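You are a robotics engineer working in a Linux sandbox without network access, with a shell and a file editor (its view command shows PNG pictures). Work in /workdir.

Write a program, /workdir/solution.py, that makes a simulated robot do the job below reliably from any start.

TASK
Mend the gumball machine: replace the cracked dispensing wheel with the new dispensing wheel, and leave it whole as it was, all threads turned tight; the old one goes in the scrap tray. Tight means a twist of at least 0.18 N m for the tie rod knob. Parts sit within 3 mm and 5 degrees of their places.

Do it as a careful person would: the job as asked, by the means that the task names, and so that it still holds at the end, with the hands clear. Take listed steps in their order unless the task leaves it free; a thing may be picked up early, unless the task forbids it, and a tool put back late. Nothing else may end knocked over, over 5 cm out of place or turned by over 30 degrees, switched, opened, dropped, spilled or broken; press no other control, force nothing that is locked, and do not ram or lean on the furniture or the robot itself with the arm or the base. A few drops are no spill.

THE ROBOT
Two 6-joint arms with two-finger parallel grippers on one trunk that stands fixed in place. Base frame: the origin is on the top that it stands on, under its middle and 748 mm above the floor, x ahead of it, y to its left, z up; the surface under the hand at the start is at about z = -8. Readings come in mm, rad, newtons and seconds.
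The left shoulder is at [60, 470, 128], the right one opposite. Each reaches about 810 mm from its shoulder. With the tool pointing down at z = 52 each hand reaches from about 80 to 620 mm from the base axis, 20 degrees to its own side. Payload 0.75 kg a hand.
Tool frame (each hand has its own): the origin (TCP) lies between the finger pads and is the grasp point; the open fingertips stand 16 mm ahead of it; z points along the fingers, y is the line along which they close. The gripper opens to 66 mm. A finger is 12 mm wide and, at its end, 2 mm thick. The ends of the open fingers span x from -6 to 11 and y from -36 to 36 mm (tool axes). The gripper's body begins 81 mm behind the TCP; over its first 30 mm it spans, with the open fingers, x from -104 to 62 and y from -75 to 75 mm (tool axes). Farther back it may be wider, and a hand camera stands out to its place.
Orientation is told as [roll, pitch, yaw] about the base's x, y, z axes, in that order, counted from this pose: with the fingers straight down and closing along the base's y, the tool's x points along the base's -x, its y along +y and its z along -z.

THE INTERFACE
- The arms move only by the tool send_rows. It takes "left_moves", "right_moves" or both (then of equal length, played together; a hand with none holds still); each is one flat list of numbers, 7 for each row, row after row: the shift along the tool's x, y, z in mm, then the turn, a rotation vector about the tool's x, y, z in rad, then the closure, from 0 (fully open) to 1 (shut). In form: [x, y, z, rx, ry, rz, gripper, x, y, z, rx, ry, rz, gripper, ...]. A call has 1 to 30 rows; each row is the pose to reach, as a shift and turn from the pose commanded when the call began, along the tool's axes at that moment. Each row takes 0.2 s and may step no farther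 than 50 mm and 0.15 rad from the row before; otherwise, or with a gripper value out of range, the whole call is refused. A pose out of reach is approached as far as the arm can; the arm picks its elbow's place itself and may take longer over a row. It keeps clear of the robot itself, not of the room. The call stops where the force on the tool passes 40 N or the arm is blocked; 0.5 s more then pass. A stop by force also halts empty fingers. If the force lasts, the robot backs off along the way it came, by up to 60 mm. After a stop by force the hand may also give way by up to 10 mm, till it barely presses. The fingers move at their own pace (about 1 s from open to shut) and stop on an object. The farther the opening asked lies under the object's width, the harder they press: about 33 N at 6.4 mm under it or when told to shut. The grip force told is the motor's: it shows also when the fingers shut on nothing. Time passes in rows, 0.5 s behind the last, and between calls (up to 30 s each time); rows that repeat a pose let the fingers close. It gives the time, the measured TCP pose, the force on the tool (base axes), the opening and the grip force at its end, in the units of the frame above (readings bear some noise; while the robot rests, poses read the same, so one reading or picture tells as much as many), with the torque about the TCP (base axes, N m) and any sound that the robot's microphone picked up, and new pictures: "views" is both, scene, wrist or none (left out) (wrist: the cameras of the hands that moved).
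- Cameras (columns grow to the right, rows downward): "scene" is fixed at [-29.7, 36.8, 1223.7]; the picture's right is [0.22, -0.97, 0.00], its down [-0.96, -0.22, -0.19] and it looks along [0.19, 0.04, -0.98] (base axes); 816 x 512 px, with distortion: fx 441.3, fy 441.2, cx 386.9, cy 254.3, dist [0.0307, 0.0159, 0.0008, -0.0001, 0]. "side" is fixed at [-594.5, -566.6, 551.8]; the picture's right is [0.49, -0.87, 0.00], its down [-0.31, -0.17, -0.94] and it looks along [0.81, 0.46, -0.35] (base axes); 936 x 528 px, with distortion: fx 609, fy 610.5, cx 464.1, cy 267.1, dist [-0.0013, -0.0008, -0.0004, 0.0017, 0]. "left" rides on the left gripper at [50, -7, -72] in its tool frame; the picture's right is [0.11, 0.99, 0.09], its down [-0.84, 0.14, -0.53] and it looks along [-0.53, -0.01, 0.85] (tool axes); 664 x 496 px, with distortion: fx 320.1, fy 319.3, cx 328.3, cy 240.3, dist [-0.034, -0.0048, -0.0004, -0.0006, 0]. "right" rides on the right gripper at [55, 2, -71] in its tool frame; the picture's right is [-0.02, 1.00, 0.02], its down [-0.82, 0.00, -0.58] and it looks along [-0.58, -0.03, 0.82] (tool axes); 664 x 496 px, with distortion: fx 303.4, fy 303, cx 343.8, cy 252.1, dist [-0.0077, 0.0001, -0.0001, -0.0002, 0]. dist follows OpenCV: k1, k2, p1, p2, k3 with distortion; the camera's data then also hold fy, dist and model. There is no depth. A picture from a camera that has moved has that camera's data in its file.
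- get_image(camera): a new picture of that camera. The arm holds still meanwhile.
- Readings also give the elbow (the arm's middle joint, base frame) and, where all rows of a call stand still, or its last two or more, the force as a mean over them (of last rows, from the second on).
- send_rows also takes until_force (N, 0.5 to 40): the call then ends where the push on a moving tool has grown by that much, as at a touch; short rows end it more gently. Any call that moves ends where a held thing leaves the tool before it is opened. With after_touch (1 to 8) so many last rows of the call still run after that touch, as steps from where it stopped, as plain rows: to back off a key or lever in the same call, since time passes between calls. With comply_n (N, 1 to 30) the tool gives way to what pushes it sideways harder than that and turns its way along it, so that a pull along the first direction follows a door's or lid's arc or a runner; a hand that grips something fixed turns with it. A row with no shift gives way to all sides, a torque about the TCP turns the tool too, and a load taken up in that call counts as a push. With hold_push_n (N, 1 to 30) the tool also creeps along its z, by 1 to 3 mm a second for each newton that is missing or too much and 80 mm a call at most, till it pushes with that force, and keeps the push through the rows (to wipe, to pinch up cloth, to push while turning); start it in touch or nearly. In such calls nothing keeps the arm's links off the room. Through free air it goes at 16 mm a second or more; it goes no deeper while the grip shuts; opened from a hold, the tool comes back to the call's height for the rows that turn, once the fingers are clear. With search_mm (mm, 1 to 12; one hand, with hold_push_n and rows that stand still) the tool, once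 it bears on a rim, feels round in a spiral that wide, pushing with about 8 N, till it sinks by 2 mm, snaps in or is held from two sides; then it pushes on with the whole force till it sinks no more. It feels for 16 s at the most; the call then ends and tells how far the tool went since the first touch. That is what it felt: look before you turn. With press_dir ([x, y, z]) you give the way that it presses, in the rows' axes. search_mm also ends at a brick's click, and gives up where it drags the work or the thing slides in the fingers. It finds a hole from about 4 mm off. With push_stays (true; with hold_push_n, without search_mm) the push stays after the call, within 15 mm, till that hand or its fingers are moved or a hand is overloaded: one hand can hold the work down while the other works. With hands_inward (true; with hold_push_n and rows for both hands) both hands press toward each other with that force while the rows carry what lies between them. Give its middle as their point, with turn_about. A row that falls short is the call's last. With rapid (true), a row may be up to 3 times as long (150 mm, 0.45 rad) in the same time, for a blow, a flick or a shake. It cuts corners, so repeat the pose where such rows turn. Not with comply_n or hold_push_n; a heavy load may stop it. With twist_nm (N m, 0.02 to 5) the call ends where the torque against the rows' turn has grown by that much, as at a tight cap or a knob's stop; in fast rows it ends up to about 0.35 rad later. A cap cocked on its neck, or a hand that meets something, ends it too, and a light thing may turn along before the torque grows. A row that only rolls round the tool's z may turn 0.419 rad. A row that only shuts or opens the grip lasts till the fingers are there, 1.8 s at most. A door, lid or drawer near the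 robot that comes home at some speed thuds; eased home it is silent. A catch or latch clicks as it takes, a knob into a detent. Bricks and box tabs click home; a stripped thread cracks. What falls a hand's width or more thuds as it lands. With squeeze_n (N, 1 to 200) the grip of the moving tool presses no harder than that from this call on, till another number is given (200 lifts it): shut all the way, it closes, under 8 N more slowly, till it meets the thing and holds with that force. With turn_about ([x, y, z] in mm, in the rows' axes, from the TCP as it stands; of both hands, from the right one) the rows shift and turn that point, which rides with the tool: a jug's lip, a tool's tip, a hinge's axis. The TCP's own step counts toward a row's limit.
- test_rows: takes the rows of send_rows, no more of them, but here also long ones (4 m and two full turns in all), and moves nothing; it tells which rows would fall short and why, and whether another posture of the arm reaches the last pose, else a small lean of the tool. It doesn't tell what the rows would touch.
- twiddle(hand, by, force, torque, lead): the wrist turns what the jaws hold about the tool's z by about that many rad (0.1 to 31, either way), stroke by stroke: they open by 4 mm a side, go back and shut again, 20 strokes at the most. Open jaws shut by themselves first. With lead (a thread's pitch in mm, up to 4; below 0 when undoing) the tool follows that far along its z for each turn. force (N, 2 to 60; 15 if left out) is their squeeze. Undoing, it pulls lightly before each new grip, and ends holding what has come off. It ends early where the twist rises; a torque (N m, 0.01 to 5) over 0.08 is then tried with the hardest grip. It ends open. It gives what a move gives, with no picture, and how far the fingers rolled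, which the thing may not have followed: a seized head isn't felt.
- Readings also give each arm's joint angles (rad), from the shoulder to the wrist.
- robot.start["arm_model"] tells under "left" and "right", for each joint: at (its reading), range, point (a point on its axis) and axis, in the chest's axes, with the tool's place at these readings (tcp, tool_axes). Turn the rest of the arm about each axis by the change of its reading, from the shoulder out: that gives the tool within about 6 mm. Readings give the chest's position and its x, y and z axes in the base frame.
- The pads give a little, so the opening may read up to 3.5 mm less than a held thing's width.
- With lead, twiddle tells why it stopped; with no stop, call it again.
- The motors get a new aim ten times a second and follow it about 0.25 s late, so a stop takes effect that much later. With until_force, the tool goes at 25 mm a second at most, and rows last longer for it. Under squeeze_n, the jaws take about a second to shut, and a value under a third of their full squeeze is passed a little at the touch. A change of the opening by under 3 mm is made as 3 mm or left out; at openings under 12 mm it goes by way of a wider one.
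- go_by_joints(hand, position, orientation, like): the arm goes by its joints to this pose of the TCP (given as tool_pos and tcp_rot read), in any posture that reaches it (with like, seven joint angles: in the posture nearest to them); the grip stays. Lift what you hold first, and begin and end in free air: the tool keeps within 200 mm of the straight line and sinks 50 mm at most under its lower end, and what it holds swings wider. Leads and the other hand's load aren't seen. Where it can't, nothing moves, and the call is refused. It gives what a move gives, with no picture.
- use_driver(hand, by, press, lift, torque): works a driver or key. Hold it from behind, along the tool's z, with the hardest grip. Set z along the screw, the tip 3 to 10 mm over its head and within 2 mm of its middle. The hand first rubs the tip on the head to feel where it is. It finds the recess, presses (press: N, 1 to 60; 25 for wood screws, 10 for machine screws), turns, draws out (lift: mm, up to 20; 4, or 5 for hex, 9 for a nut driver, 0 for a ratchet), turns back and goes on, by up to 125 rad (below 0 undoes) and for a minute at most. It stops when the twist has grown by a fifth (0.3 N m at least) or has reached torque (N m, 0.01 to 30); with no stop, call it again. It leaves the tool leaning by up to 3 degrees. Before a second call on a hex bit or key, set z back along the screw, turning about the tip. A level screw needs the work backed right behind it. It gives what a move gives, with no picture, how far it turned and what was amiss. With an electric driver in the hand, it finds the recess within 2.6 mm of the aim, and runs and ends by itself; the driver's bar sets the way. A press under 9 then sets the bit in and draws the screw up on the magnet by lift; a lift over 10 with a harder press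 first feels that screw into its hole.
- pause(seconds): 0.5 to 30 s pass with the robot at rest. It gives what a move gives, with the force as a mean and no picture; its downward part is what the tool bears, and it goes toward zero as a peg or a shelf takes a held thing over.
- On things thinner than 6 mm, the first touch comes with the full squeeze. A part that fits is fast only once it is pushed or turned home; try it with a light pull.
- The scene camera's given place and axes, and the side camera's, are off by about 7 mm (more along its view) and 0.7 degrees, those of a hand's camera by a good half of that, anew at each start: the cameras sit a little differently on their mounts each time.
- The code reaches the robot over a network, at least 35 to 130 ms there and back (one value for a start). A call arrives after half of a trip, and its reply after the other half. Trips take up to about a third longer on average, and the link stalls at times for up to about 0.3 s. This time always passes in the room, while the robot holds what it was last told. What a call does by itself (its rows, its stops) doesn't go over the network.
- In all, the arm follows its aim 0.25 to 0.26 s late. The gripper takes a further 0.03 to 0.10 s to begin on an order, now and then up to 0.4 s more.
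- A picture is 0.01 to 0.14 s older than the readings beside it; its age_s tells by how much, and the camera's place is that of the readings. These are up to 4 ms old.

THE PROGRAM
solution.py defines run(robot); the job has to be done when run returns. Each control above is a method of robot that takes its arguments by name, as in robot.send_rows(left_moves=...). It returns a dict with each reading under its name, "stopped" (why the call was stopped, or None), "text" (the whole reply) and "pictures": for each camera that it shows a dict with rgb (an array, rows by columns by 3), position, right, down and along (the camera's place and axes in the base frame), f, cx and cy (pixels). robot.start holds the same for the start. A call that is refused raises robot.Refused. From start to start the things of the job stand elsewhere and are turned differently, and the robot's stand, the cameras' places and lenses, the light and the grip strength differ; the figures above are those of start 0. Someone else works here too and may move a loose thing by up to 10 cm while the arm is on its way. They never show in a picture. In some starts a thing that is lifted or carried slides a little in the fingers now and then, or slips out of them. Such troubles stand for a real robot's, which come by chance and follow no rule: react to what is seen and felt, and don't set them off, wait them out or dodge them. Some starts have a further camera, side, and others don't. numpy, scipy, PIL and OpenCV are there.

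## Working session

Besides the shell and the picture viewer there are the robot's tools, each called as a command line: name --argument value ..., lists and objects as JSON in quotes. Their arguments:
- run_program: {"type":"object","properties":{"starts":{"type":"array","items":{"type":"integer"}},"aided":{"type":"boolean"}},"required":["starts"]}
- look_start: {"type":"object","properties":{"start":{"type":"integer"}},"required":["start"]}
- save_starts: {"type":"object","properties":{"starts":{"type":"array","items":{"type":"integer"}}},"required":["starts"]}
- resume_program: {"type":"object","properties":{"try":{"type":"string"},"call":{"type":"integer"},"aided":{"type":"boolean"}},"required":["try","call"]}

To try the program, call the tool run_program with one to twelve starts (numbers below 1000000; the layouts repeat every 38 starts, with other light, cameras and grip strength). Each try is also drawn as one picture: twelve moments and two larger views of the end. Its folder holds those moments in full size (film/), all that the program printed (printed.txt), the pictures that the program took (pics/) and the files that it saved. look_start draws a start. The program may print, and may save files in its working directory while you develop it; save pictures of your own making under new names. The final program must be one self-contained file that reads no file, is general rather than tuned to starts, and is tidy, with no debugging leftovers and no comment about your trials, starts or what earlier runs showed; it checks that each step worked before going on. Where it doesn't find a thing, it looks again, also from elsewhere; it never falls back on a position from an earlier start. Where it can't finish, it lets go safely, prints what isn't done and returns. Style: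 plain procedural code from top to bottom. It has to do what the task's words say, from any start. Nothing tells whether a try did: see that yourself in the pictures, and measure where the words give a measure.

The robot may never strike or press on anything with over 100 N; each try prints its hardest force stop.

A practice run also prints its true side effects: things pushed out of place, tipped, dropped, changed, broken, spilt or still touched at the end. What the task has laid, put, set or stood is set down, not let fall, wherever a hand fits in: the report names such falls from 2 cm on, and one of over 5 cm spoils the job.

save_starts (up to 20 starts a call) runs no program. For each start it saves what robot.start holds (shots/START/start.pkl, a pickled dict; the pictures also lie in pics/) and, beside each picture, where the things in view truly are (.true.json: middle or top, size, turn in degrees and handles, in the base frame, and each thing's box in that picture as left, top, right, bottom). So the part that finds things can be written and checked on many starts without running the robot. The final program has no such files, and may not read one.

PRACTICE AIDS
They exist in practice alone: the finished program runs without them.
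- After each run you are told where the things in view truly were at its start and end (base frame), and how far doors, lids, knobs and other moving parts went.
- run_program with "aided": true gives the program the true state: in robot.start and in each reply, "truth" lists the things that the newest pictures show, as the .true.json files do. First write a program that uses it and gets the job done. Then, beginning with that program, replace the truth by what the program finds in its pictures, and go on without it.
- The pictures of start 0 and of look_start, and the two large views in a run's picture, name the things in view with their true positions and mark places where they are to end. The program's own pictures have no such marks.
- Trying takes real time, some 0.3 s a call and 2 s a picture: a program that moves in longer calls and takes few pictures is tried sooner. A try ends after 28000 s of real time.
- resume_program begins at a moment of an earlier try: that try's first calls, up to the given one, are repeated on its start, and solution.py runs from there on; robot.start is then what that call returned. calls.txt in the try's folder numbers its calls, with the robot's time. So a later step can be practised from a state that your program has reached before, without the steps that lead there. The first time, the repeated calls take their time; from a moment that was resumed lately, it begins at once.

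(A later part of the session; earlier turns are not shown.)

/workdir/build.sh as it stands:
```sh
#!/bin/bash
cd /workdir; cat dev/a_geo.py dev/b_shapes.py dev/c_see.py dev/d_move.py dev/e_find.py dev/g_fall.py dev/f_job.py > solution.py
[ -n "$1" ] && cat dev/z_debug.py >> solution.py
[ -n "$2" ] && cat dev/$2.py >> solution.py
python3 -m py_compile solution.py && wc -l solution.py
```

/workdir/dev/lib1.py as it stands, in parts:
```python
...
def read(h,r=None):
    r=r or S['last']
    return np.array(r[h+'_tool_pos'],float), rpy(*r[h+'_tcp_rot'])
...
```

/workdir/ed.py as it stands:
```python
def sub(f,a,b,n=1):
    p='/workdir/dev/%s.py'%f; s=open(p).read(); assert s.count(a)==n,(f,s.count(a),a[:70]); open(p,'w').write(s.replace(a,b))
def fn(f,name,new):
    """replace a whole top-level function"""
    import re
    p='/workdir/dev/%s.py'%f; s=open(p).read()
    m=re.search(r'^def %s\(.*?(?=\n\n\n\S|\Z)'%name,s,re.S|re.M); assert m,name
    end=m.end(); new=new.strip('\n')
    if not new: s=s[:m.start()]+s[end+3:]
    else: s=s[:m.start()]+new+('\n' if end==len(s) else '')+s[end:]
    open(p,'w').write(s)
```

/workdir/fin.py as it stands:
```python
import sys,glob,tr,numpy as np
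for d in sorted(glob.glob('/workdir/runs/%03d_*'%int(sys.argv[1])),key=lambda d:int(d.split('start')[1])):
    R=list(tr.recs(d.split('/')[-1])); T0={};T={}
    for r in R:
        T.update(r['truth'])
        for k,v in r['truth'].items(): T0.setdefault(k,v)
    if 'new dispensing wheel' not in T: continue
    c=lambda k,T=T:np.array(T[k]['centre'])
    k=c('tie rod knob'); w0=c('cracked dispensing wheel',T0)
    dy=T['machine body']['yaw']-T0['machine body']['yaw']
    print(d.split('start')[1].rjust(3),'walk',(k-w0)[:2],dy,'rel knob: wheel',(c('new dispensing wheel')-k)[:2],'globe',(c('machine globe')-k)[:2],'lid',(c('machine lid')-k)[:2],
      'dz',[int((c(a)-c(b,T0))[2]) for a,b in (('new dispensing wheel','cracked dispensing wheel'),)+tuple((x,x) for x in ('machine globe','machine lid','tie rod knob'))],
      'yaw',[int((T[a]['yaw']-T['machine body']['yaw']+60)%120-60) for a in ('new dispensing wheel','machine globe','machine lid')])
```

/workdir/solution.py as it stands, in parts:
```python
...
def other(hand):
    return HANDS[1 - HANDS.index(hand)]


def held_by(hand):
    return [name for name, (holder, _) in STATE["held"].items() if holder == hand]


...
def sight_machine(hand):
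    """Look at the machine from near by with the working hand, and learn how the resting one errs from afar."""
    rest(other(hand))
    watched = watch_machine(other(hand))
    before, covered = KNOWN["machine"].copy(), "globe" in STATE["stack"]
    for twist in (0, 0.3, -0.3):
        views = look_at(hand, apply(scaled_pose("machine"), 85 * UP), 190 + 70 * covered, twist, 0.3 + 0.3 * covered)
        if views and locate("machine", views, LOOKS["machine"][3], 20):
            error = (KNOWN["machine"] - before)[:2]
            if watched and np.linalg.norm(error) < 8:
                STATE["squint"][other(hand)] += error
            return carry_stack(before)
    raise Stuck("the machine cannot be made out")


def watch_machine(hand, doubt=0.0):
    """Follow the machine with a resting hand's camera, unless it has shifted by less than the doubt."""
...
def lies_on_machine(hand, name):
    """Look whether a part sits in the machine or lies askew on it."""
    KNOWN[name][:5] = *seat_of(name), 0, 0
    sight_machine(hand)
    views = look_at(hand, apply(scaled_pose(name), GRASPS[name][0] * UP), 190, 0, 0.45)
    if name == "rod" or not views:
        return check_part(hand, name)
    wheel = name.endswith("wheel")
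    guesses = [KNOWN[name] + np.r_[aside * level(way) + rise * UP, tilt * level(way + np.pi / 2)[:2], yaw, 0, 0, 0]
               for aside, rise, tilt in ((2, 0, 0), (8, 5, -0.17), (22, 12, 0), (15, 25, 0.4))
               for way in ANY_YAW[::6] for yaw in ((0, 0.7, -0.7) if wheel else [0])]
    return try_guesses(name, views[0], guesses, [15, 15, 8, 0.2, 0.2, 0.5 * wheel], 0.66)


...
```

View /workdir/pics/c.png

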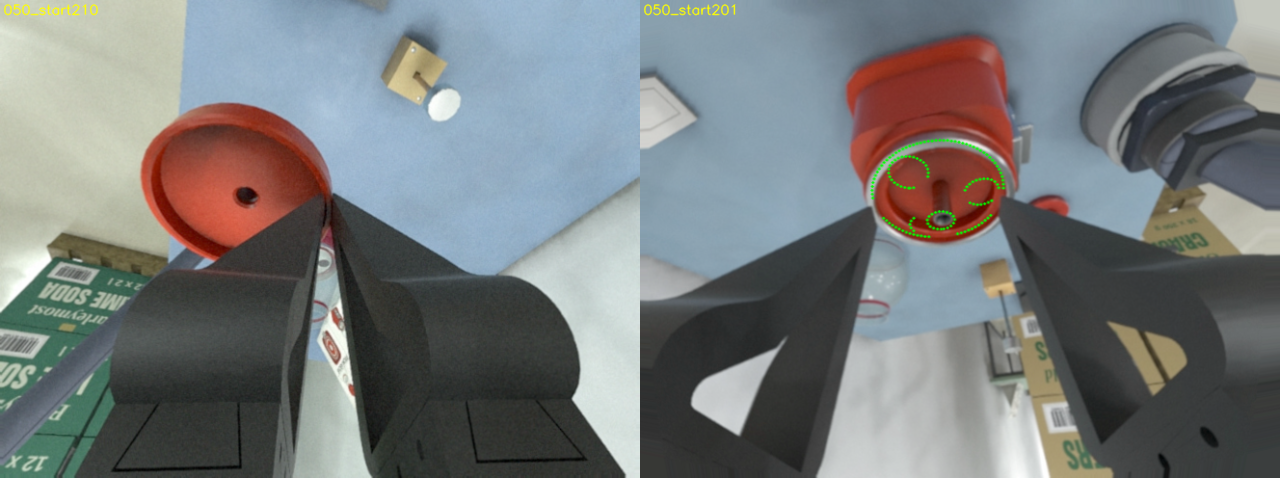

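```bash
cd /workdir && grep -h "lies_on_machine" runs/0[345]*/log.txt | grep -v "None" | cut -c8-170; grep -n "tighten(" runs/050_start211/log.txt; grep -B12 -A30 "tighten(" runs/050_start211/log.txt | cut -c1-190 | tail -48;  awk '/screw_in\(/{f=1} f&&/locate\(lid/' runs/050_start211/log.txt | cut -c1-150
```

```text
#234      lies_on_machine(right old wheel)
#239      lies_on_machine -> sight(0.96 n188) 
#222      lies_on_machine(left globe)
#288      lies_on_machine(right old wheel)
#236      lies_on_machine(right old wheel)
#246      lies_on_machine(right old wheel)
#240      lies_on_machine(right old wheel)
#232      lies_on_machine(right old wheel)
#237      lies_on_machine -> sight(0.93 n136) 
#188      lies_on_machine(left lid)
#193      lies_on_machine -> sight(0.70 n44) 
#195      lies_on_machine(left lid)
#224      lies_on_machine(left globe)
#229      lies_on_machine -> sight(0.93 n115) 
#265      lies_on_machine(right old wheel)
#270      lies_on_machine -> sight(0.71 n133) 
#272      lies_on_machine(right old wheel)
#249      lies_on_machine(right old wheel) -> sight(0.96 n163) [156.9 7.4 80.5 | -0.0 -0.0 37.4 | 0.934 1.00 1.00] ERR [-5.1 -1.6  0.8] yaw -82.0 tilt 0
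#245      lies_on_machine(right old wheel) -> sight(0.69 n121) [148.1 9.9 95.4 | -0.6 0.1 -1.8 | 0.974 1.00 1.00] ERR [-25.9 104.   97.4] yaw -87.0 tilt 0
#252      lies_on_machine(right old wheel) -> sight(0.71 n120) [148.3 10.0 95.1 | -0.6 0.3 -1.4 | 0.974 1.00 1.00] ERR [-25.6 104.2  97. ] yaw -87.0 tilt 0
#259      lies_on_machine(right old wheel) -> sight(0.66 n118) [148.4 10.5 95.0 | -0.6 0.1 1.1 | 0.974 1.00 1.00] ERR [-25.6 104.7  96.9] yaw -87.0 tilt 0
#266      lies_on_machine(right old wheel) -> sight(0.70 n119) [148.4 10.4 94.9 | -0.4 0.2 -0.3 | 0.974 1.00 1.00] ERR [-25.5 104.6  96.8] yaw -87.0 tilt 0
#273      lies_on_machine(right old wheel) -> sight(0.68 n119) [148.3 9.4 95.5 | -0.9 0.3 -6.7 | 0.974 1.00 1.00] ERR [-25.7 103.6  97.4] yaw -87.0 tilt 0
#260      lies_on_machine(right old wheel) -> sight(0.92 n157) [186.5 -0.1 81.2 | 0.1 -0.0 41.5 | 0.914 1.00 1.00] ERR [-0.5 -1.1  1.2] yaw -78.0 tilt 0
#229      lies_on_machine(right old wheel) -> sight(0.67 n153) [157.2 -19.2 103.6 | -0.8 0.1 -13.2 | 0.893 1.00 1.00] ERR [-31.8  81.1 113.3] yaw -98.0 tilt 0
#236      lies_on_machine(right old wheel) -> sight(0.70 n151) [156.9 -18.7 103.0 | -0.4 0.2 -2.3 | 0.893 1.00 1.00] ERR [-32.   81.4 112.6] yaw -98.0 tilt 0
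#294      lies_on_machine(right new wheel) -> sight(0.67 n153) [194.6 -68.1 115.1 | -1.0 -0.1 76.9 | 0.961 1.00 1.00]
909: 793.4 #549    tighten(right)
 776.9 #540    . r n1 P[132.7   5.1 237.8] h-0.76 l0.01 F[1.2, 1.2, 0.3] T[-0.03, 0.05, 0.01] gap 42.1 gf 0 
 776.9 #540    grip_knob(right 0.12 -2.20)
 779.7 #541      . r n11 P[133.8   4.7 236.9] h-2.69 l0.00 F[0.8, 3.2, 1.5] T[-0.04, 0.03, -0.05] gap 42.1 gf 0 
 779.7 #542      locate(lid v542  20 0.45) -> sight(0.89 n65) [135.3 3.8 191.9 | 0.0 0.0 2.0 | 0.878 1.00 1.00] ERR [-0.7  2.8 -0.8] yaw 169.0 tilt 0
 779.7 #542      settle(right P[135.3   3.8 236.6] h-2.67 l0.00 1.30)
 780.7 #543        . r n1 P[136.6   4.2 234.3] h-2.66 l0.00 F[1.3, 8.3, 3.4] T[-0.1, -0.01, -0.06] gap 42.1 gf 0 
 781.4 #544        . r n1 P[136.4   3.1 237.8] h-2.66 l0.00 F[0.4, 0.4, -1.3] T[-0.07, -0.01, 0.08] gap 42.1 gf 0 
 782.2 #545        . r n1 P[135.5   4.4 234.5] h-2.66 l0.00 F[1.5, 7.1, 3.0] T[-0.01, 0.0, 0.07] gap 42.1 gf 0 
 783.0 #546      . r n1 P[135.    4.7 234.5] h-2.66 l0.00 F[0.4, 2.3, 0.8] T[-0.04, -0.03, 0.02] gap 42.1 gf 0 
 784.1 #547      . r n1 P[136.    4.3 234.3] h-2.66 l0.00 F[-0.1, 0.8, 0.8] T[0.19, -0.02, 0.02] gap 26.2 gf 33 
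 792.4 #548    . r n30 P[131.1   4.1 233.8] h-0.29 l0.00 F[-0.8, -0.2, 4.5] T[0.21, 0.0, -0.21] gap 26.2 gf 33 !! ['stopped in row 28 (right hand): the torque grew by the amount asked; the c
 793.4 #549    . r n1 P[130.5   4.8 234.1] h-0.28 l0.00 F[0.4, 3.6, 2.3] T[-0.02, -0.03, -0.04] gap 42.3 gf 0 
 793.4 #549    tighten(right)
 793.4 #549      grip_knob(right 0 -1.20)
 795.6 #550        . r n8 P[131.3   3.9 233.8] h2.61 l0.00 F[-0.6, -2.0, -1.4] T[0.03, 0.06, -0.04] gap 42.3 gf 0 
 795.6 #551        locate(lid v551  20 0.45) -> sight(0.94 n70) [135.1 3.5 191.9 | 0.0 0.0 2.0 | 0.878 1.00 1.00] ERR [-0.9  1.5 -0.8] yaw 168.0 tilt 0
 795.6 #551        settle(right P[135.1   3.5 236.5] h2.61 l0.00 1.30)
 796.5 #552          . r n1 P[135.3   2.6 236.8] h2.63 l0.00 F[-1.0, -4.5, -2.2] T[-0.02, -0.04, -0.08] gap 42.3 gf 0 
 797.3 #553        . r n1 P[134.9   3.4 236.9] h2.63 l0.00 F[1.7, 2.8, 2.0] T[-0.02, -0.07, -0.05] gap 42.3 gf 0 
 798.5 #554        . r n1 P[135.    2.3 237.1] h2.64 l0.00 F[-1.1, -6.9, -1.1] T[0.11, -0.09, -0.08] gap 26.2 gf 34 
 799.2 #555      . r n1 P[135.1   2.3 237.1] h2.60 l0.01 F[-1.0, -8.6, -0.7] T[0.3, -0.19, 0.31] gap 26.2 gf 34 
 800.0 #556      . r n1 P[135.    2.2 237.1] h2.54 l0.01 F[0.0, -1.8, 2.8] T[0.05, -0.05, 0.3] gap 26.2 gf 32 
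 800.8 #557      . r n1 P[135.    2.1 237.1] h2.48 l0.01 F[0.4, -2.9, 3.3] T[0.1, -0.04, 0.38] gap 26.2 gf 32 
 801.6 #558      . r n1 P[134.8   2.  237. ] h2.42 l0.01 F[1.2, 4.9, 7.1] T[-0.19, 0.05, 0.42] gap 26.2 gf 32 
 802.4 #559      . r n1 P[134.7   1.9 237.1] h2.36 l0.01 F[0.0, -2.5, 0.8] T[0.13, -0.13, 0.43] gap 26.2 gf 33 
 803.1 #560      . r n1 P[134.7   2.  237.2] h2.30 l0.01 F[0.8, -1.8, -0.3] T[0.04, -0.08, 0.47] gap 26.2 gf 33 
 804.1 #561      . r n1 P[135.5   1.5 237.5] h2.28 l0.01 F[-1.6, -7.6, -2.8] T[0.02, 0.03, 0.02] gap 42.3 gf 0 
 804.1 #561    tighten -> 0.34 
 805.3 #562    . r n3 P[134.6   2.2 237.6] h1.39 l0.01 F[-1.0, -6.3, -3.6] T[0.02, -0.01, 0.02] gap 42.3 gf 0 
 806.8 #563    . r n4 P[124.9 -51.1 243.6] h1.37 l0.01 F[0.7, 6.8, 1.3] T[-0.07, -0.05, 0.04] gap 42.3 gf 0 
 806.8 #564    locate(lid v564  20 0.45) -> sight(0.86 n37) [134.5 2.0 191.8 | 0.0 0.0 2.0 | 0.878 1.00 1.00] ERR [-1.5 -0.  -0.9] yaw 168.0 tilt 0
 806.8 #564    locate(rod v564  20 0.45) -> sight(0.83 n126) [133.5 1.2 236.1 | 0.0 0.0 2.0 | 0.878 1.00 1.00] ERR [-1.5  0.2 -0.5] yaw 163.0 tilt 0
 806.8 #564  screw_in -> True 
 806.8 #564  travel(right P[  90.8 -297.7  330. ] h1.39 l0.12)
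 810.2 #565    . r n11 P[  89.1 -303.4  328.4] h1.38 l0.13 F[-1.5, 1.7, 2.9] T[0.06, 0.02, -0.05] gap 66.0 gf 0 
 810.2 #565  END cpu 37
 666.2 #465      locate(lid v465  20 0.45) -> sight(0.86 n81) [142.6 -10.4 192.6 | 0.0 0.0 2.0 | 0.878 1.00 1.00] ERR [-1.4  2.6 -0.1] yaw -177.0 tilt
 679.8 #475      locate(lid v475  20 0.45) -> sight(0.96 n72) [144.0 -6.8 192.3 | 0.0 0.0 2.0 | 0.878 1.00 1.00] ERR [-1.   2.2 -0.4] yaw 180.0 tilt 0
 691.5 #484      locate(lid v484  20 0.45) -> sight(0.89 n56) [140.5 -3.5 192.2 | 0.0 0.0 2.0 | 0.878 1.00 1.00] ERR [-1.5  2.5 -0.5] yaw 176.0 tilt 0
 699.1 #490      locate(lid v490  20 0.30) -> sight(0.92 n63) [139.5 -3.2 191.7 | 0.0 0.0 2.0 | 0.878 1.00 1.00] ERR [-2.5  2.8 -1. ] yaw 176.0 tilt 0
 700.5 #492      locate(lid v492  20 0.30) -> sight(0.95 n63) [139.5 -3.2 191.7 | 0.0 0.0 2.0 | 0.878 1.00 1.00] ERR [-2.5  2.8 -1. ] yaw 176.0 tilt 0
 705.1 #496      locate(lid v496  20 0.45) -> sight(0.93 n68) [140.8 -3.4 192.0 | 0.0 0.0 2.0 | 0.878 1.00 1.00] ERR [-1.2  2.6 -0.7] yaw 176.0 tilt 0
 715.1 #503      locate(lid v503  20 0.45) -> sight(0.93 n57) [139.5 -2.5 192.1 | 0.0 0.0 2.0 | 0.878 1.00 1.00] ERR [-0.5  1.5 -0.6] yaw 174.0 tilt 0
 723.8 #508      locate(lid v508  20 0.45) -> sight(0.94 n63) [138.5 0.0 192.2 | 0.0 0.0 2.0 | 0.878 1.00 1.00] ERR [-0.5  2.  -0.5] yaw 172.0 tilt 0
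 735.6 #517      locate(lid v517  20 0.45) -> sight(0.94 n66) [138.2 0.0 192.1 | 0.0 0.0 2.0 | 0.878 1.00 1.00] ERR [-0.8  2.  -0.6] yaw 172.0 tilt 0
 751.3 #526      locate(lid v526  20 0.45) -> sight(0.90 n67) [138.1 0.1 192.0 | 0.0 0.0 2.0 | 0.878 1.00 1.00] ERR [-0.9  2.1 -0.7] yaw 172.0 tilt 0
 765.3 #534      locate(lid v534  20 0.45) -> sight(0.88 n64) [135.9 3.1 192.1 | 0.0 0.0 2.0 | 0.878 1.00 1.00] ERR [-1.1  3.1 -0.6] yaw 170.0 tilt 0
 779.7 #542      locate(lid v542  20 0.45) -> sight(0.89 n65) [135.3 3.8 191.9 | 0.0 0.0 2.0 | 0.878 1.00 1.00] ERR [-0.7  2.8 -0.8] yaw 169.0 tilt 0
 795.6 #551        locate(lid v551  20 0.45) -> sight(0.94 n70) [135.1 3.5 191.9 | 0.0 0.0 2.0 | 0.878 1.00 1.00] ERR [-0.9  1.5 -0.8] yaw 168.0 tilt 
 806.8 #564    locate(lid v564  20 0.45) -> sight(0.86 n37) [134.5 2.0 191.8 | 0.0 0.0 2.0 | 0.878 1.00 1.00] ERR [-1.5 -0.  -0.9] yaw 168.0 tilt 0
```

```bash
cd /workdir && for r in 31 32 35 43 50; do python fin.py $r | cut -c1-110; done; sed -n '/screw_in(/,/#496/p' runs/050_start211/log.txt | cut -c1-150 | tail -42
```

```text
 78 walk [-2.  0.] -1.0 rel knob: wheel [0. 0.] globe [-1.  0.] lid [0. 0.] dz [0, 0, 0, 0] yaw [0, -3, 1]
 81 walk [ 2. -1.] -2.0 rel knob: wheel [-1. -1.] globe [-1.  1.] lid [-1.  0.] dz [0, 0, 0, 0] yaw [0, 2, -2]
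 84 walk [-15. 316.] 0.0 rel knob: wheel [  14. -317.] globe [  59. -283.] lid [ 128. -157.] dz [0, -840, -195
 89 walk [1. 1.] 0.0 rel knob: wheel [0. 1.] globe [-1.  1.] lid [-1.  0.] dz [0, 0, 0, 0] yaw [0, 0, 3]
 92 walk [0. 1.] 0.0 rel knob: wheel [0. 0.] globe [0. 0.] lid [0. 1.] dz [0, 0, 0, 0] yaw [0, -1, 0]
 93 walk [1. 1.] 0.0 rel knob: wheel [-1. -1.] globe [0. 1.] lid [-1.  1.] dz [0, 0, 0, 0] yaw [0, 4, -3]
 96 walk [1. 0.] 0.0 rel knob: wheel [ -38. -123.] globe [0. 0.] lid [0. 0.] dz [-86, 0, 0, 0] yaw [-37, 0, 0]
 99 walk [-2. -2.] -3.0 rel knob: wheel [-1. -1.] globe [0. 1.] lid [0. 1.] dz [0, 0, 0, 0] yaw [1, 1, 0]
101 walk [1. 0.] 0.0 rel knob: wheel [-2.  0.] globe [-1.  1.] lid [0. 1.] dz [0, 0, 0, 0] yaw [0, -1, 2]
104 walk [ 4. -2.] -3.0 rel knob: wheel [ 0. -1.] globe [-1.  0.] lid [-1.  0.] dz [0, 0, 0, 0] yaw [0, 1, 3]
105 walk [ 3. -1.] 0.0 rel knob: wheel [1. 0.] globe [0. 0.] lid [-1.  0.] dz [0, 0, 0, 0] yaw [0, -2, 1]
109 walk [ 0. -2.] 0.0 rel knob: wheel [ 0. -1.] globe [1. 1.] lid [1. 1.] dz [0, 0, 0, 0] yaw [0, 0, -4]
 76 walk [2. 0.] 0.0 rel knob: wheel [0. 0.] globe [0. 0.] lid [ 1. -1.] dz [0, 0, 0, 0] yaw [0, 0, -1]
 77 walk [0. 0.] 4.0 rel knob: wheel [-1. -1.] globe [ 0. -2.] lid [ 0. -1.] dz [0, 0, 0, 0] yaw [1, 1, 2]
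 79 walk [ 2. -3.] 0.0 rel knob: wheel [0. 1.] globe [0. 2.] lid [1. 1.] dz [0, 0, 0, 0] yaw [0, -1, 2]
 80 walk [1. 0.] 0.0 rel knob: wheel [ 0. -1.] globe [0. 2.] lid [0. 1.] dz [0, 0, 0, 0] yaw [-1, -1, -1]
 82 walk [ 15. 337.] 3.0 rel knob: wheel [-151. -612.] globe [ -12. -334.] lid [-171. -224.] dz [-80, 0, -191,
 83 walk [-1. -2.] 0.0 rel knob: wheel [-1.  0.] globe [1. 0.] lid [1. 0.] dz [0, 0, 0, 0] yaw [-1, 5, 0]
 85 walk [-1.  0.] -2.0 rel knob: wheel [0. 1.] globe [1. 0.] lid [ 1. -1.] dz [0, 0, 0, 0] yaw [0, -1, -3]
 86 walk [-2.  2.] -2.0 rel knob: wheel [ 0. -1.] globe [0. 1.] lid [0. 0.] dz [0, 0, 0, 0] yaw [0, 0, -2]
 87 walk [0. 1.] 0.0 rel knob: wheel [ 0. -1.] globe [1. 1.] lid [1. 0.] dz [0, 0, 0, 0] yaw [0, -1, 1]
 88 walk [-1.  3.] -2.0 rel knob: wheel [ 0. -1.] globe [0. 2.] lid [0. 1.] dz [0, 0, 0, 0] yaw [1, 0, -2]
 90 walk [1. 0.] 0.0 rel knob: wheel [-1. -1.] globe [ 1. -1.] lid [0. 0.] dz [0, 0, 0, 0] yaw [0, 2, 4]
 96 walk [1. 0.] 0.0 rel knob: wheel [-1. -1.] globe [0. 0.] lid [0. 0.] dz [0, 0, 0, 0] yaw [1, 1, -2]
 82 walk [1. 1.] 1.0 rel knob: wheel [1. 0.] globe [0. 0.] lid [ 0. -1.] dz [0, 0, 0, 0] yaw [-1, 0, 2]
 91 walk [-6.  6.] -6.0 rel knob: wheel [1. 0.] globe [1. 1.] lid [1. 1.] dz [0, 0, 0, 0] yaw [-1, -1, -1]
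 94 walk [0. 1.] 0.0 rel knob: wheel [0. 0.] globe [0. 0.] lid [0. 1.] dz [0, 0, 0, 0] yaw [-1, 1, 2]
 95 walk [2. 0.] 0.0 rel knob: wheel [1. 1.] globe [0. 1.] lid [0. 0.] dz [0, 0, 0, 0] yaw [0, 0, 2]
 97 walk [-1.  3.] -2.0 rel knob: wheel [-1.  0.] globe [ 0. -1.] lid [0. 0.] dz [0, 0, 0, 0] yaw [0, 1, -4]
 98 walk [-4.  3.] -3.0 rel knob: wheel [0. 1.] globe [1. 1.] lid [0. 1.] dz [0, 0, -1, 0] yaw [1, -1, 3]
100 walk [-1.  0.] 0.0 rel knob: wheel [0. 1.] globe [0. 1.] lid [0. 0.] dz [0, 0, 0, 0] yaw [-1, 0, -2]
102 walk [0. 0.] -1.0 rel knob: wheel [0. 1.] globe [0. 0.] lid [0. 1.] dz [0, 0, 0, 0] yaw [1, 0, 1]
103 walk [ 5. -2.] -1.0 rel knob: wheel [0. 0.] globe [ 0. -1.] lid [0. 0.] dz [0, 0, 0, 0] yaw [0, 0, -2]
106 walk [-5.  5.] -9.0 rel knob: wheel [1. 0.] globe [0. 1.] lid [0. 1.] dz [0, 0, 0, 0] yaw [0, 1, -2]
107 walk [0. 1.] -1.0 rel knob: wheel [0. 0.] globe [ 1. -1.] lid [ 1. -1.] dz [0, 0, 0, 0] yaw [1, 0, 2]
108 walk [0. 0.] 0.0 rel knob: wheel [0. 0.] globe [1. 1.] lid [0. 0.] dz [0, 0, 0, 0] yaw [1, -4, 4]
 57 walk [ 12. 314.] 0.0 rel knob: wheel [-220. -516.] globe [ 190. -201.] lid [ -67. -146.] dz [-81, -101, -2
 59 walk [ 32. 309.] -1.0 rel knob: wheel [ -33. -305.] globe [ -34. -304.] lid [-112. -116.] dz [0, 0, -195, 
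 60 walk [ 3. -4.] -5.0 rel knob: wheel [0. 0.] globe [0. 0.] lid [0. 0.] dz [0, 0, -1, 0] yaw [0, -1, -46]
 62 walk [ 0. -1.] 0.0 rel knob: wheel [1. 1.] globe [ 0. -1.] lid [ 1. -1.] dz [0, 0, 0, 0] yaw [-1, 0, -5]
 63 walk [1. 0.] 0.0 rel knob: wheel [-1. -1.] globe [0. 0.] lid [ 0. -1.] dz [0, 0, 0, 0] yaw [0, -1, 8]
 65 walk [-20. 326.] 0.0 rel knob: wheel [-116. -471.] globe [ 172. -166.] lid [ -73. -163.] dz [-80, -93, -19
 66 walk [-19. 343.] 1.0 rel knob: wheel [  19. -342.] globe [  19. -342.] lid [ -8. -64.] dz [0, 0, -202, -98
 67 walk [1. 0.] 0.0 rel knob: wheel [0. 0.] globe [-1.  2.] lid [-1.  1.] dz [0, 0, 0, 0] yaw [0, 0, 1]
 68 walk [ -2. 334.] 0.0 rel knob: wheel [   1. -334.] globe [   2. -334.] lid [ -52. -231.] dz [0, 0, -194, -
 70 walk [ 37. 297.] 0.0 rel knob: wheel [-212. -497.] globe [ 131. -127.] lid [-190. -170.] dz [-89, -104, -2
 71 walk [-1.  0.] 0.0 rel knob: wheel [0. 0.] globe [1. 1.] lid [0. 1.] dz [0, 0, 0, 0] yaw [0, 0, 5]
 72 walk [-1.  1.] -1.0 rel knob: wheel [-1.  0.] globe [0. 2.] lid [0. 2.] dz [0, 0, 0, 0] yaw [0, -6, -60]
200 walk [ 10. 341.] 0.0 rel knob: wheel [-169. -603.] globe [  87. -124.] lid [ -74. -159.] dz [-80, -93, -18
201 walk [ -4. 317.] 0.0 rel knob: wheel [  -4. -451.] globe [ 182. -149.] lid [ -98. -136.] dz [-90, -104, -2
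202 walk [-1.  1.] -1.0 rel knob: wheel [ 0. -1.] globe [0. 2.] lid [1. 1.] dz [0, 0, 0, 0] yaw [0, 0, 5]
203 walk [3. 3.] 1.0 rel knob: wheel [0. 0.] globe [-1.  0.] lid [-1.  0.] dz [0, 0, 0, 0] yaw [-1, -2, 0]
204 walk [0. 1.] 0.0 rel knob: wheel [0. 1.] globe [ 1. -1.] lid [ 1. -1.] dz [0, 0, 0, 0] yaw [1, 1, 32]
205 walk [-1.  0.] 0.0 rel knob: wheel [1. 0.] globe [1. 2.] lid [0. 1.] dz [0, 0, 0, 0] yaw [1, 0, 0]
206 walk [-1.  3.] -3.0 rel knob: wheel [-1. -1.] globe [-1.  1.] lid [-1.  1.] dz [0, 0, 0, 0] yaw [-1, -4, -
207 walk [-16. 337.] 0.0 rel knob: wheel [ -95. -573.] globe [ 134. -139.] lid [ -47. -157.] dz [-88, -102, -2
208 walk [1. 2.] 0.0 rel knob: wheel [1. 0.] globe [0. 2.] lid [-1.  1.] dz [0, 0, 0, 0] yaw [0, -1, -6]
209 walk [ 2. -2.] 0.0 rel knob: wheel [1. 1.] globe [ 1. -1.] lid [0. 0.] dz [0, 0, 0, 0] yaw [0, 0, 4]
210 walk [ 43. 308.] 1.0 rel knob: wheel [ -42. -308.] globe [ -40. -308.] lid [-101. -138.] dz [0, 0, -191, -
211 walk [-7. 15.] -15.0 rel knob: wheel [1. 0.] globe [0. 1.] lid [1. 1.] dz [0, 0, 0, 0] yaw [0, 0, 31]
 664.3 #463    grip_knob(right 8.00 -2.20)
 666.2 #464      . r n6 P[139.8 -11.5 242.5] h-2.70 l0.00 F[0.5, 2.6, 1.8] T[-0.03, 0.0, -0.1] gap 49.6 gf 0 
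 666.2 #465      locate(lid v465  20 0.45) -> sight(0.86 n81) [142.6 -10.4 192.6 | 0.0 0.0 2.0 | 0.878 1.00 1.00] ERR [-1.4  2.6 -0.1] yaw -177.0 tilt
 666.2 #465      settle(right P[142.6 -10.4 245.2] h-2.69 l0.00 1.30)
 667.2 #466        . r n1 P[143.2 -12.2 243.4] h-2.68 l0.02 F[-1.3, -5.4, -2.5] T[0.0, 0.01, -0.07] gap 49.6 gf 0 
 668.0 #467        . r n1 P[143.7 -10.4 242.2] h-2.68 l0.01 F[0.4, 7.1, 2.8] T[-0.03, -0.02, 0.05] gap 49.6 gf 0 
 668.8 #468        . r n1 P[143.5  -9.7 243. ] h-2.69 l0.00 F[0.0, 1.3, -1.6] T[-0.07, 0.04, 0.03] gap 49.6 gf 0 
 669.6 #469        . r n1 P[143.5  -9.7 246.3] h-2.69 l0.00 F[-0.3, -0.9, -2.1] T[0.04, 0.0, 0.05] gap 49.6 gf 0 
 670.4 #470      . r n1 P[143.9  -8.3 246.4] h-2.69 l0.01 F[1.4, 4.9, 1.2] T[-0.04, -0.05, -0.04] gap 49.6 gf 0 
 671.5 #471      . r n1 P[144.5  -8.7 246.7] h-2.69 l0.01 F[2.0, 2.9, 0.3] T[0.18, -0.01, -0.05] gap 26.2 gf 33 
 676.0 #472    . r n15 P[139.8  -7.5 246.1] h-0.79 l0.01 F[-1.4, 0.7, -2.5] T[0.04, 0.02, 0.13] gap 26.2 gf 32 
 677.0 #473    . r n1 P[140.4  -9.3 247.5] h-0.80 l0.00 F[-0.5, -4.3, -2.6] T[0.04, 0.05, -0.01] gap 42.1 gf 0 
 677.0 #473    grip_knob(right 7.12 -2.20)
 679.8 #474      . r n11 P[142.3  -8.6 247.8] h-2.71 l0.01 F[0.2, 1.8, 0.3] T[-0.04, -0.05, -0.05] gap 42.1 gf 0 
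 679.8 #475      locate(lid v475  20 0.45) -> sight(0.96 n72) [144.0 -6.8 192.3 | 0.0 0.0 2.0 | 0.878 1.00 1.00] ERR [-1.   2.2 -0.4] yaw 180.0 tilt 0
 679.8 #475      settle(right P[144.   -6.8 244. ] h-2.69 l0.00 1.30)
 680.7 #476        . r n1 P[144.6  -8.6 246.8] h-2.68 l0.01 F[-2.3, -6.8, -3.7] T[0.02, 0.01, -0.07] gap 42.1 gf 0 
 681.4 #477        . r n1 P[145.1  -7.8 243.9] h-2.68 l0.00 F[-1.5, -7.6, -4.1] T[0.08, 0.0, 0.05] gap 42.1 gf 0 
 682.2 #478        . r n1 P[143.7  -6.7 244.3] h-2.69 l0.00 F[-0.7, -7.8, -4.4] T[0.06, 0.01, 0.09] gap 42.1 gf 0 
 683.0 #479      . r n1 P[143.7  -6.8 244.4] h-2.69 l0.00 F[-1.4, -7.5, -2.4] T[0.03, 0.01, 0.06] gap 42.1 gf 0 
 684.2 #480      . r n1 P[144.1  -6.6 244.4] h-2.69 l0.00 F[1.6, -0.3, 0.6] T[0.06, -0.09, 0.03] gap 26.2 gf 33 
 687.7 #481    . r n15 P[137.8  -3.2 243.7] h-0.78 l0.01 F[-1.1, -2.3, -1.0] T[0.12, -0.09, 0.09] gap 26.2 gf 33 
 688.7 #482    . r n1 P[142.3  -5.2 243.8] h-0.80 l0.00 F[-0.6, -4.0, -1.5] T[0.04, 0.03, 0.06] gap 42.3 gf 0 
 688.7 #482    grip_knob(right 6.25 -2.20)
 691.5 #483      . r n11 P[143.   -5.1 244.1] h-2.71 l0.00 F[-2.1, -2.6, -1.9] T[-0.04, 0.02, -0.08] gap 42.3 gf 0 
 691.5 #484      locate(lid v484  20 0.45) -> sight(0.89 n56) [140.5 -3.5 192.2 | 0.0 0.0 2.0 | 0.878 1.00 1.00] ERR [-1.5  2.5 -0.5] yaw 176.0 tilt 0
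 691.5 #484      settle(right P[140.5  -3.5 243. ] h-2.68 l0.00 1.30)
 692.4 #485        . r n1 P[142.   -3.4 242.4] h-2.68 l0.00 F[-1.0, -7.8, -4.1] T[0.06, -0.04, -0.07] gap 42.3 gf 0 
 693.2 #486        . r n1 P[140.2  -3.4 241.7] h-2.67 l0.00 F[-0.5, -6.2, -2.4] T[0.05, 0.02, -0.01] gap 42.3 gf 0 
 694.0 #487      . r n1 P[140.1  -3.  241.3] h-2.67 l0.00 F[0.7, 4.7, 2.6] T[-0.03, 0.04, -0.11] gap 42.3 gf 0 
 695.1 #488      . r n1 P[140.4  -3.8 241.1] h-2.67 l0.01 F[-0.8, -2.9, 0.3] T[0.02, 0.04, -0.01] gap 26.2 gf 33 
 699.1 #489    . r n15 P[138.1  -3.2 240.3] h-0.77 l0.01 F[0.8, 2.2, 1.9] T[0.1, 0.07, 0.1] gap 26.2 gf 33 
 699.1 #489    rod_is_free(right)
 699.1 #490      locate(lid v490  20 0.30) -> sight(0.92 n63) [139.5 -3.2 191.7 | 0.0 0.0 2.0 | 0.878 1.00 1.00] ERR [-2.5  2.8 -1. ] yaw 176.0 tilt 0
 700.5 #491      . r n3 P[138.2  -3.1 240.3] h-0.78 l0.02 F[-1.4, -7.6, -11.9] T[0.31, -0.15, 0.13] gap 26.2 gf 32 
 700.5 #492      locate(lid v492  20 0.30) -> sight(0.95 n63) [139.5 -3.2 191.7 | 0.0 0.0 2.0 | 0.878 1.00 1.00] ERR [-2.5  2.8 -1. ] yaw 176.0 tilt 0
 701.4 #493      . r n1 P[138.2  -3.1 240.3] h-0.78 l0.02 F[0.6, 9.0, 3.6] T[-0.22, -0.01, -0.01] gap 26.2 gf 33 
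 701.4 #493    rod_is_free -> False 
 702.4 #494    . r n1 P[138.3  -2.8 241.7] h-0.78 l0.01 F[0.6, 9.8, 4.6] T[-0.06, -0.02, -0.01] gap 42.3 gf 0 
 702.4 #494    grip_knob(right 5.37 -2.20)
 705.1 #495      . r n11 P[138.8  -3.1 240.3] h-2.69 l0.01 F[0.3, 3.7, 0.0] T[0.04, 0.01, -0.08] gap 42.3 gf 0 
 705.1 #496      locate(lid v496  20 0.45) -> sight(0.93 n68) [140.8 -3.4 192.0 | 0.0 0.0 2.0 | 0.878 1.00 1.00] ERR [-1.2  2.6 -0.7] yaw 176.0 tilt 0
```

```bash
cd /workdir && python - <<'E'
from ed import *
sub('e_find','''    watched = watch_machine(other(hand))''','''    watched = not held_by(other(hand)) and watch_machine(other(hand))''')
sub('f_job','''0.5 * wheel], 0.66)''','''0.5 * wheel], 0.78)''')
E
./build.sh && awk 'length>120{print FILENAME": "FNR": "length}' solution.py; python - <<'E'
import ast,re
s=open('/workdir/solution.py').read(); t=ast.parse(s)
names=[n.name for n in t.body if isinstance(n,(ast.FunctionDef,ast.ClassDef))]+[x.id for n in t.body if isinstance(n,ast.Assign) for x in n.targets if isinstance(x,ast.Name)]
print([n for n in names if len(re.findall(r'\b%s\b'%n,s))<2])
E
grep -n "truth\|open(\|pickle\|debug\|start [0-9]" solution.py; python mock.py 2 1 5 9 22 30; md5sum solution.py; rm -rf bak/dev_051; cp -r dev bak/dev_051; cp solution.py bak/solution_051.py
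```

```text
1705 solution.py
['run']
5 t311 rod -0.3 | @360,120 | @100,140 | lid -0.0 | @360,120 | glo 0.0 | old -0.0 | new -0.0 LEAN-0.20 | glo -0.0 | lid 0.5 | rod -1.4
9 t302 rod -0.5 | @380,140 | @100,180 | lid -0.0 | @380,140 | glo -0.0 | old -0.0 | new 0.4 | glo 0.0 | lid -0.5 | rod -1.1
22 t309 rod -0.5 | @360,120 | @100,180 | lid -0.0 | @360,120 | glo 0.0 | old -0.0 | new 0.3 | glo -0.0 | lid 0.3 | rod -1.6
30 t311 rod -0.5 | @340,120 | @120,140 | lid -0.0 | @340,120 | glo -0.0 | old -0.0 | new -1.0 | glo 0.0 | lid -0.3 | rod -0.8
768d5b62384c6e18fd890dbe3b0415dd  solution.py
```

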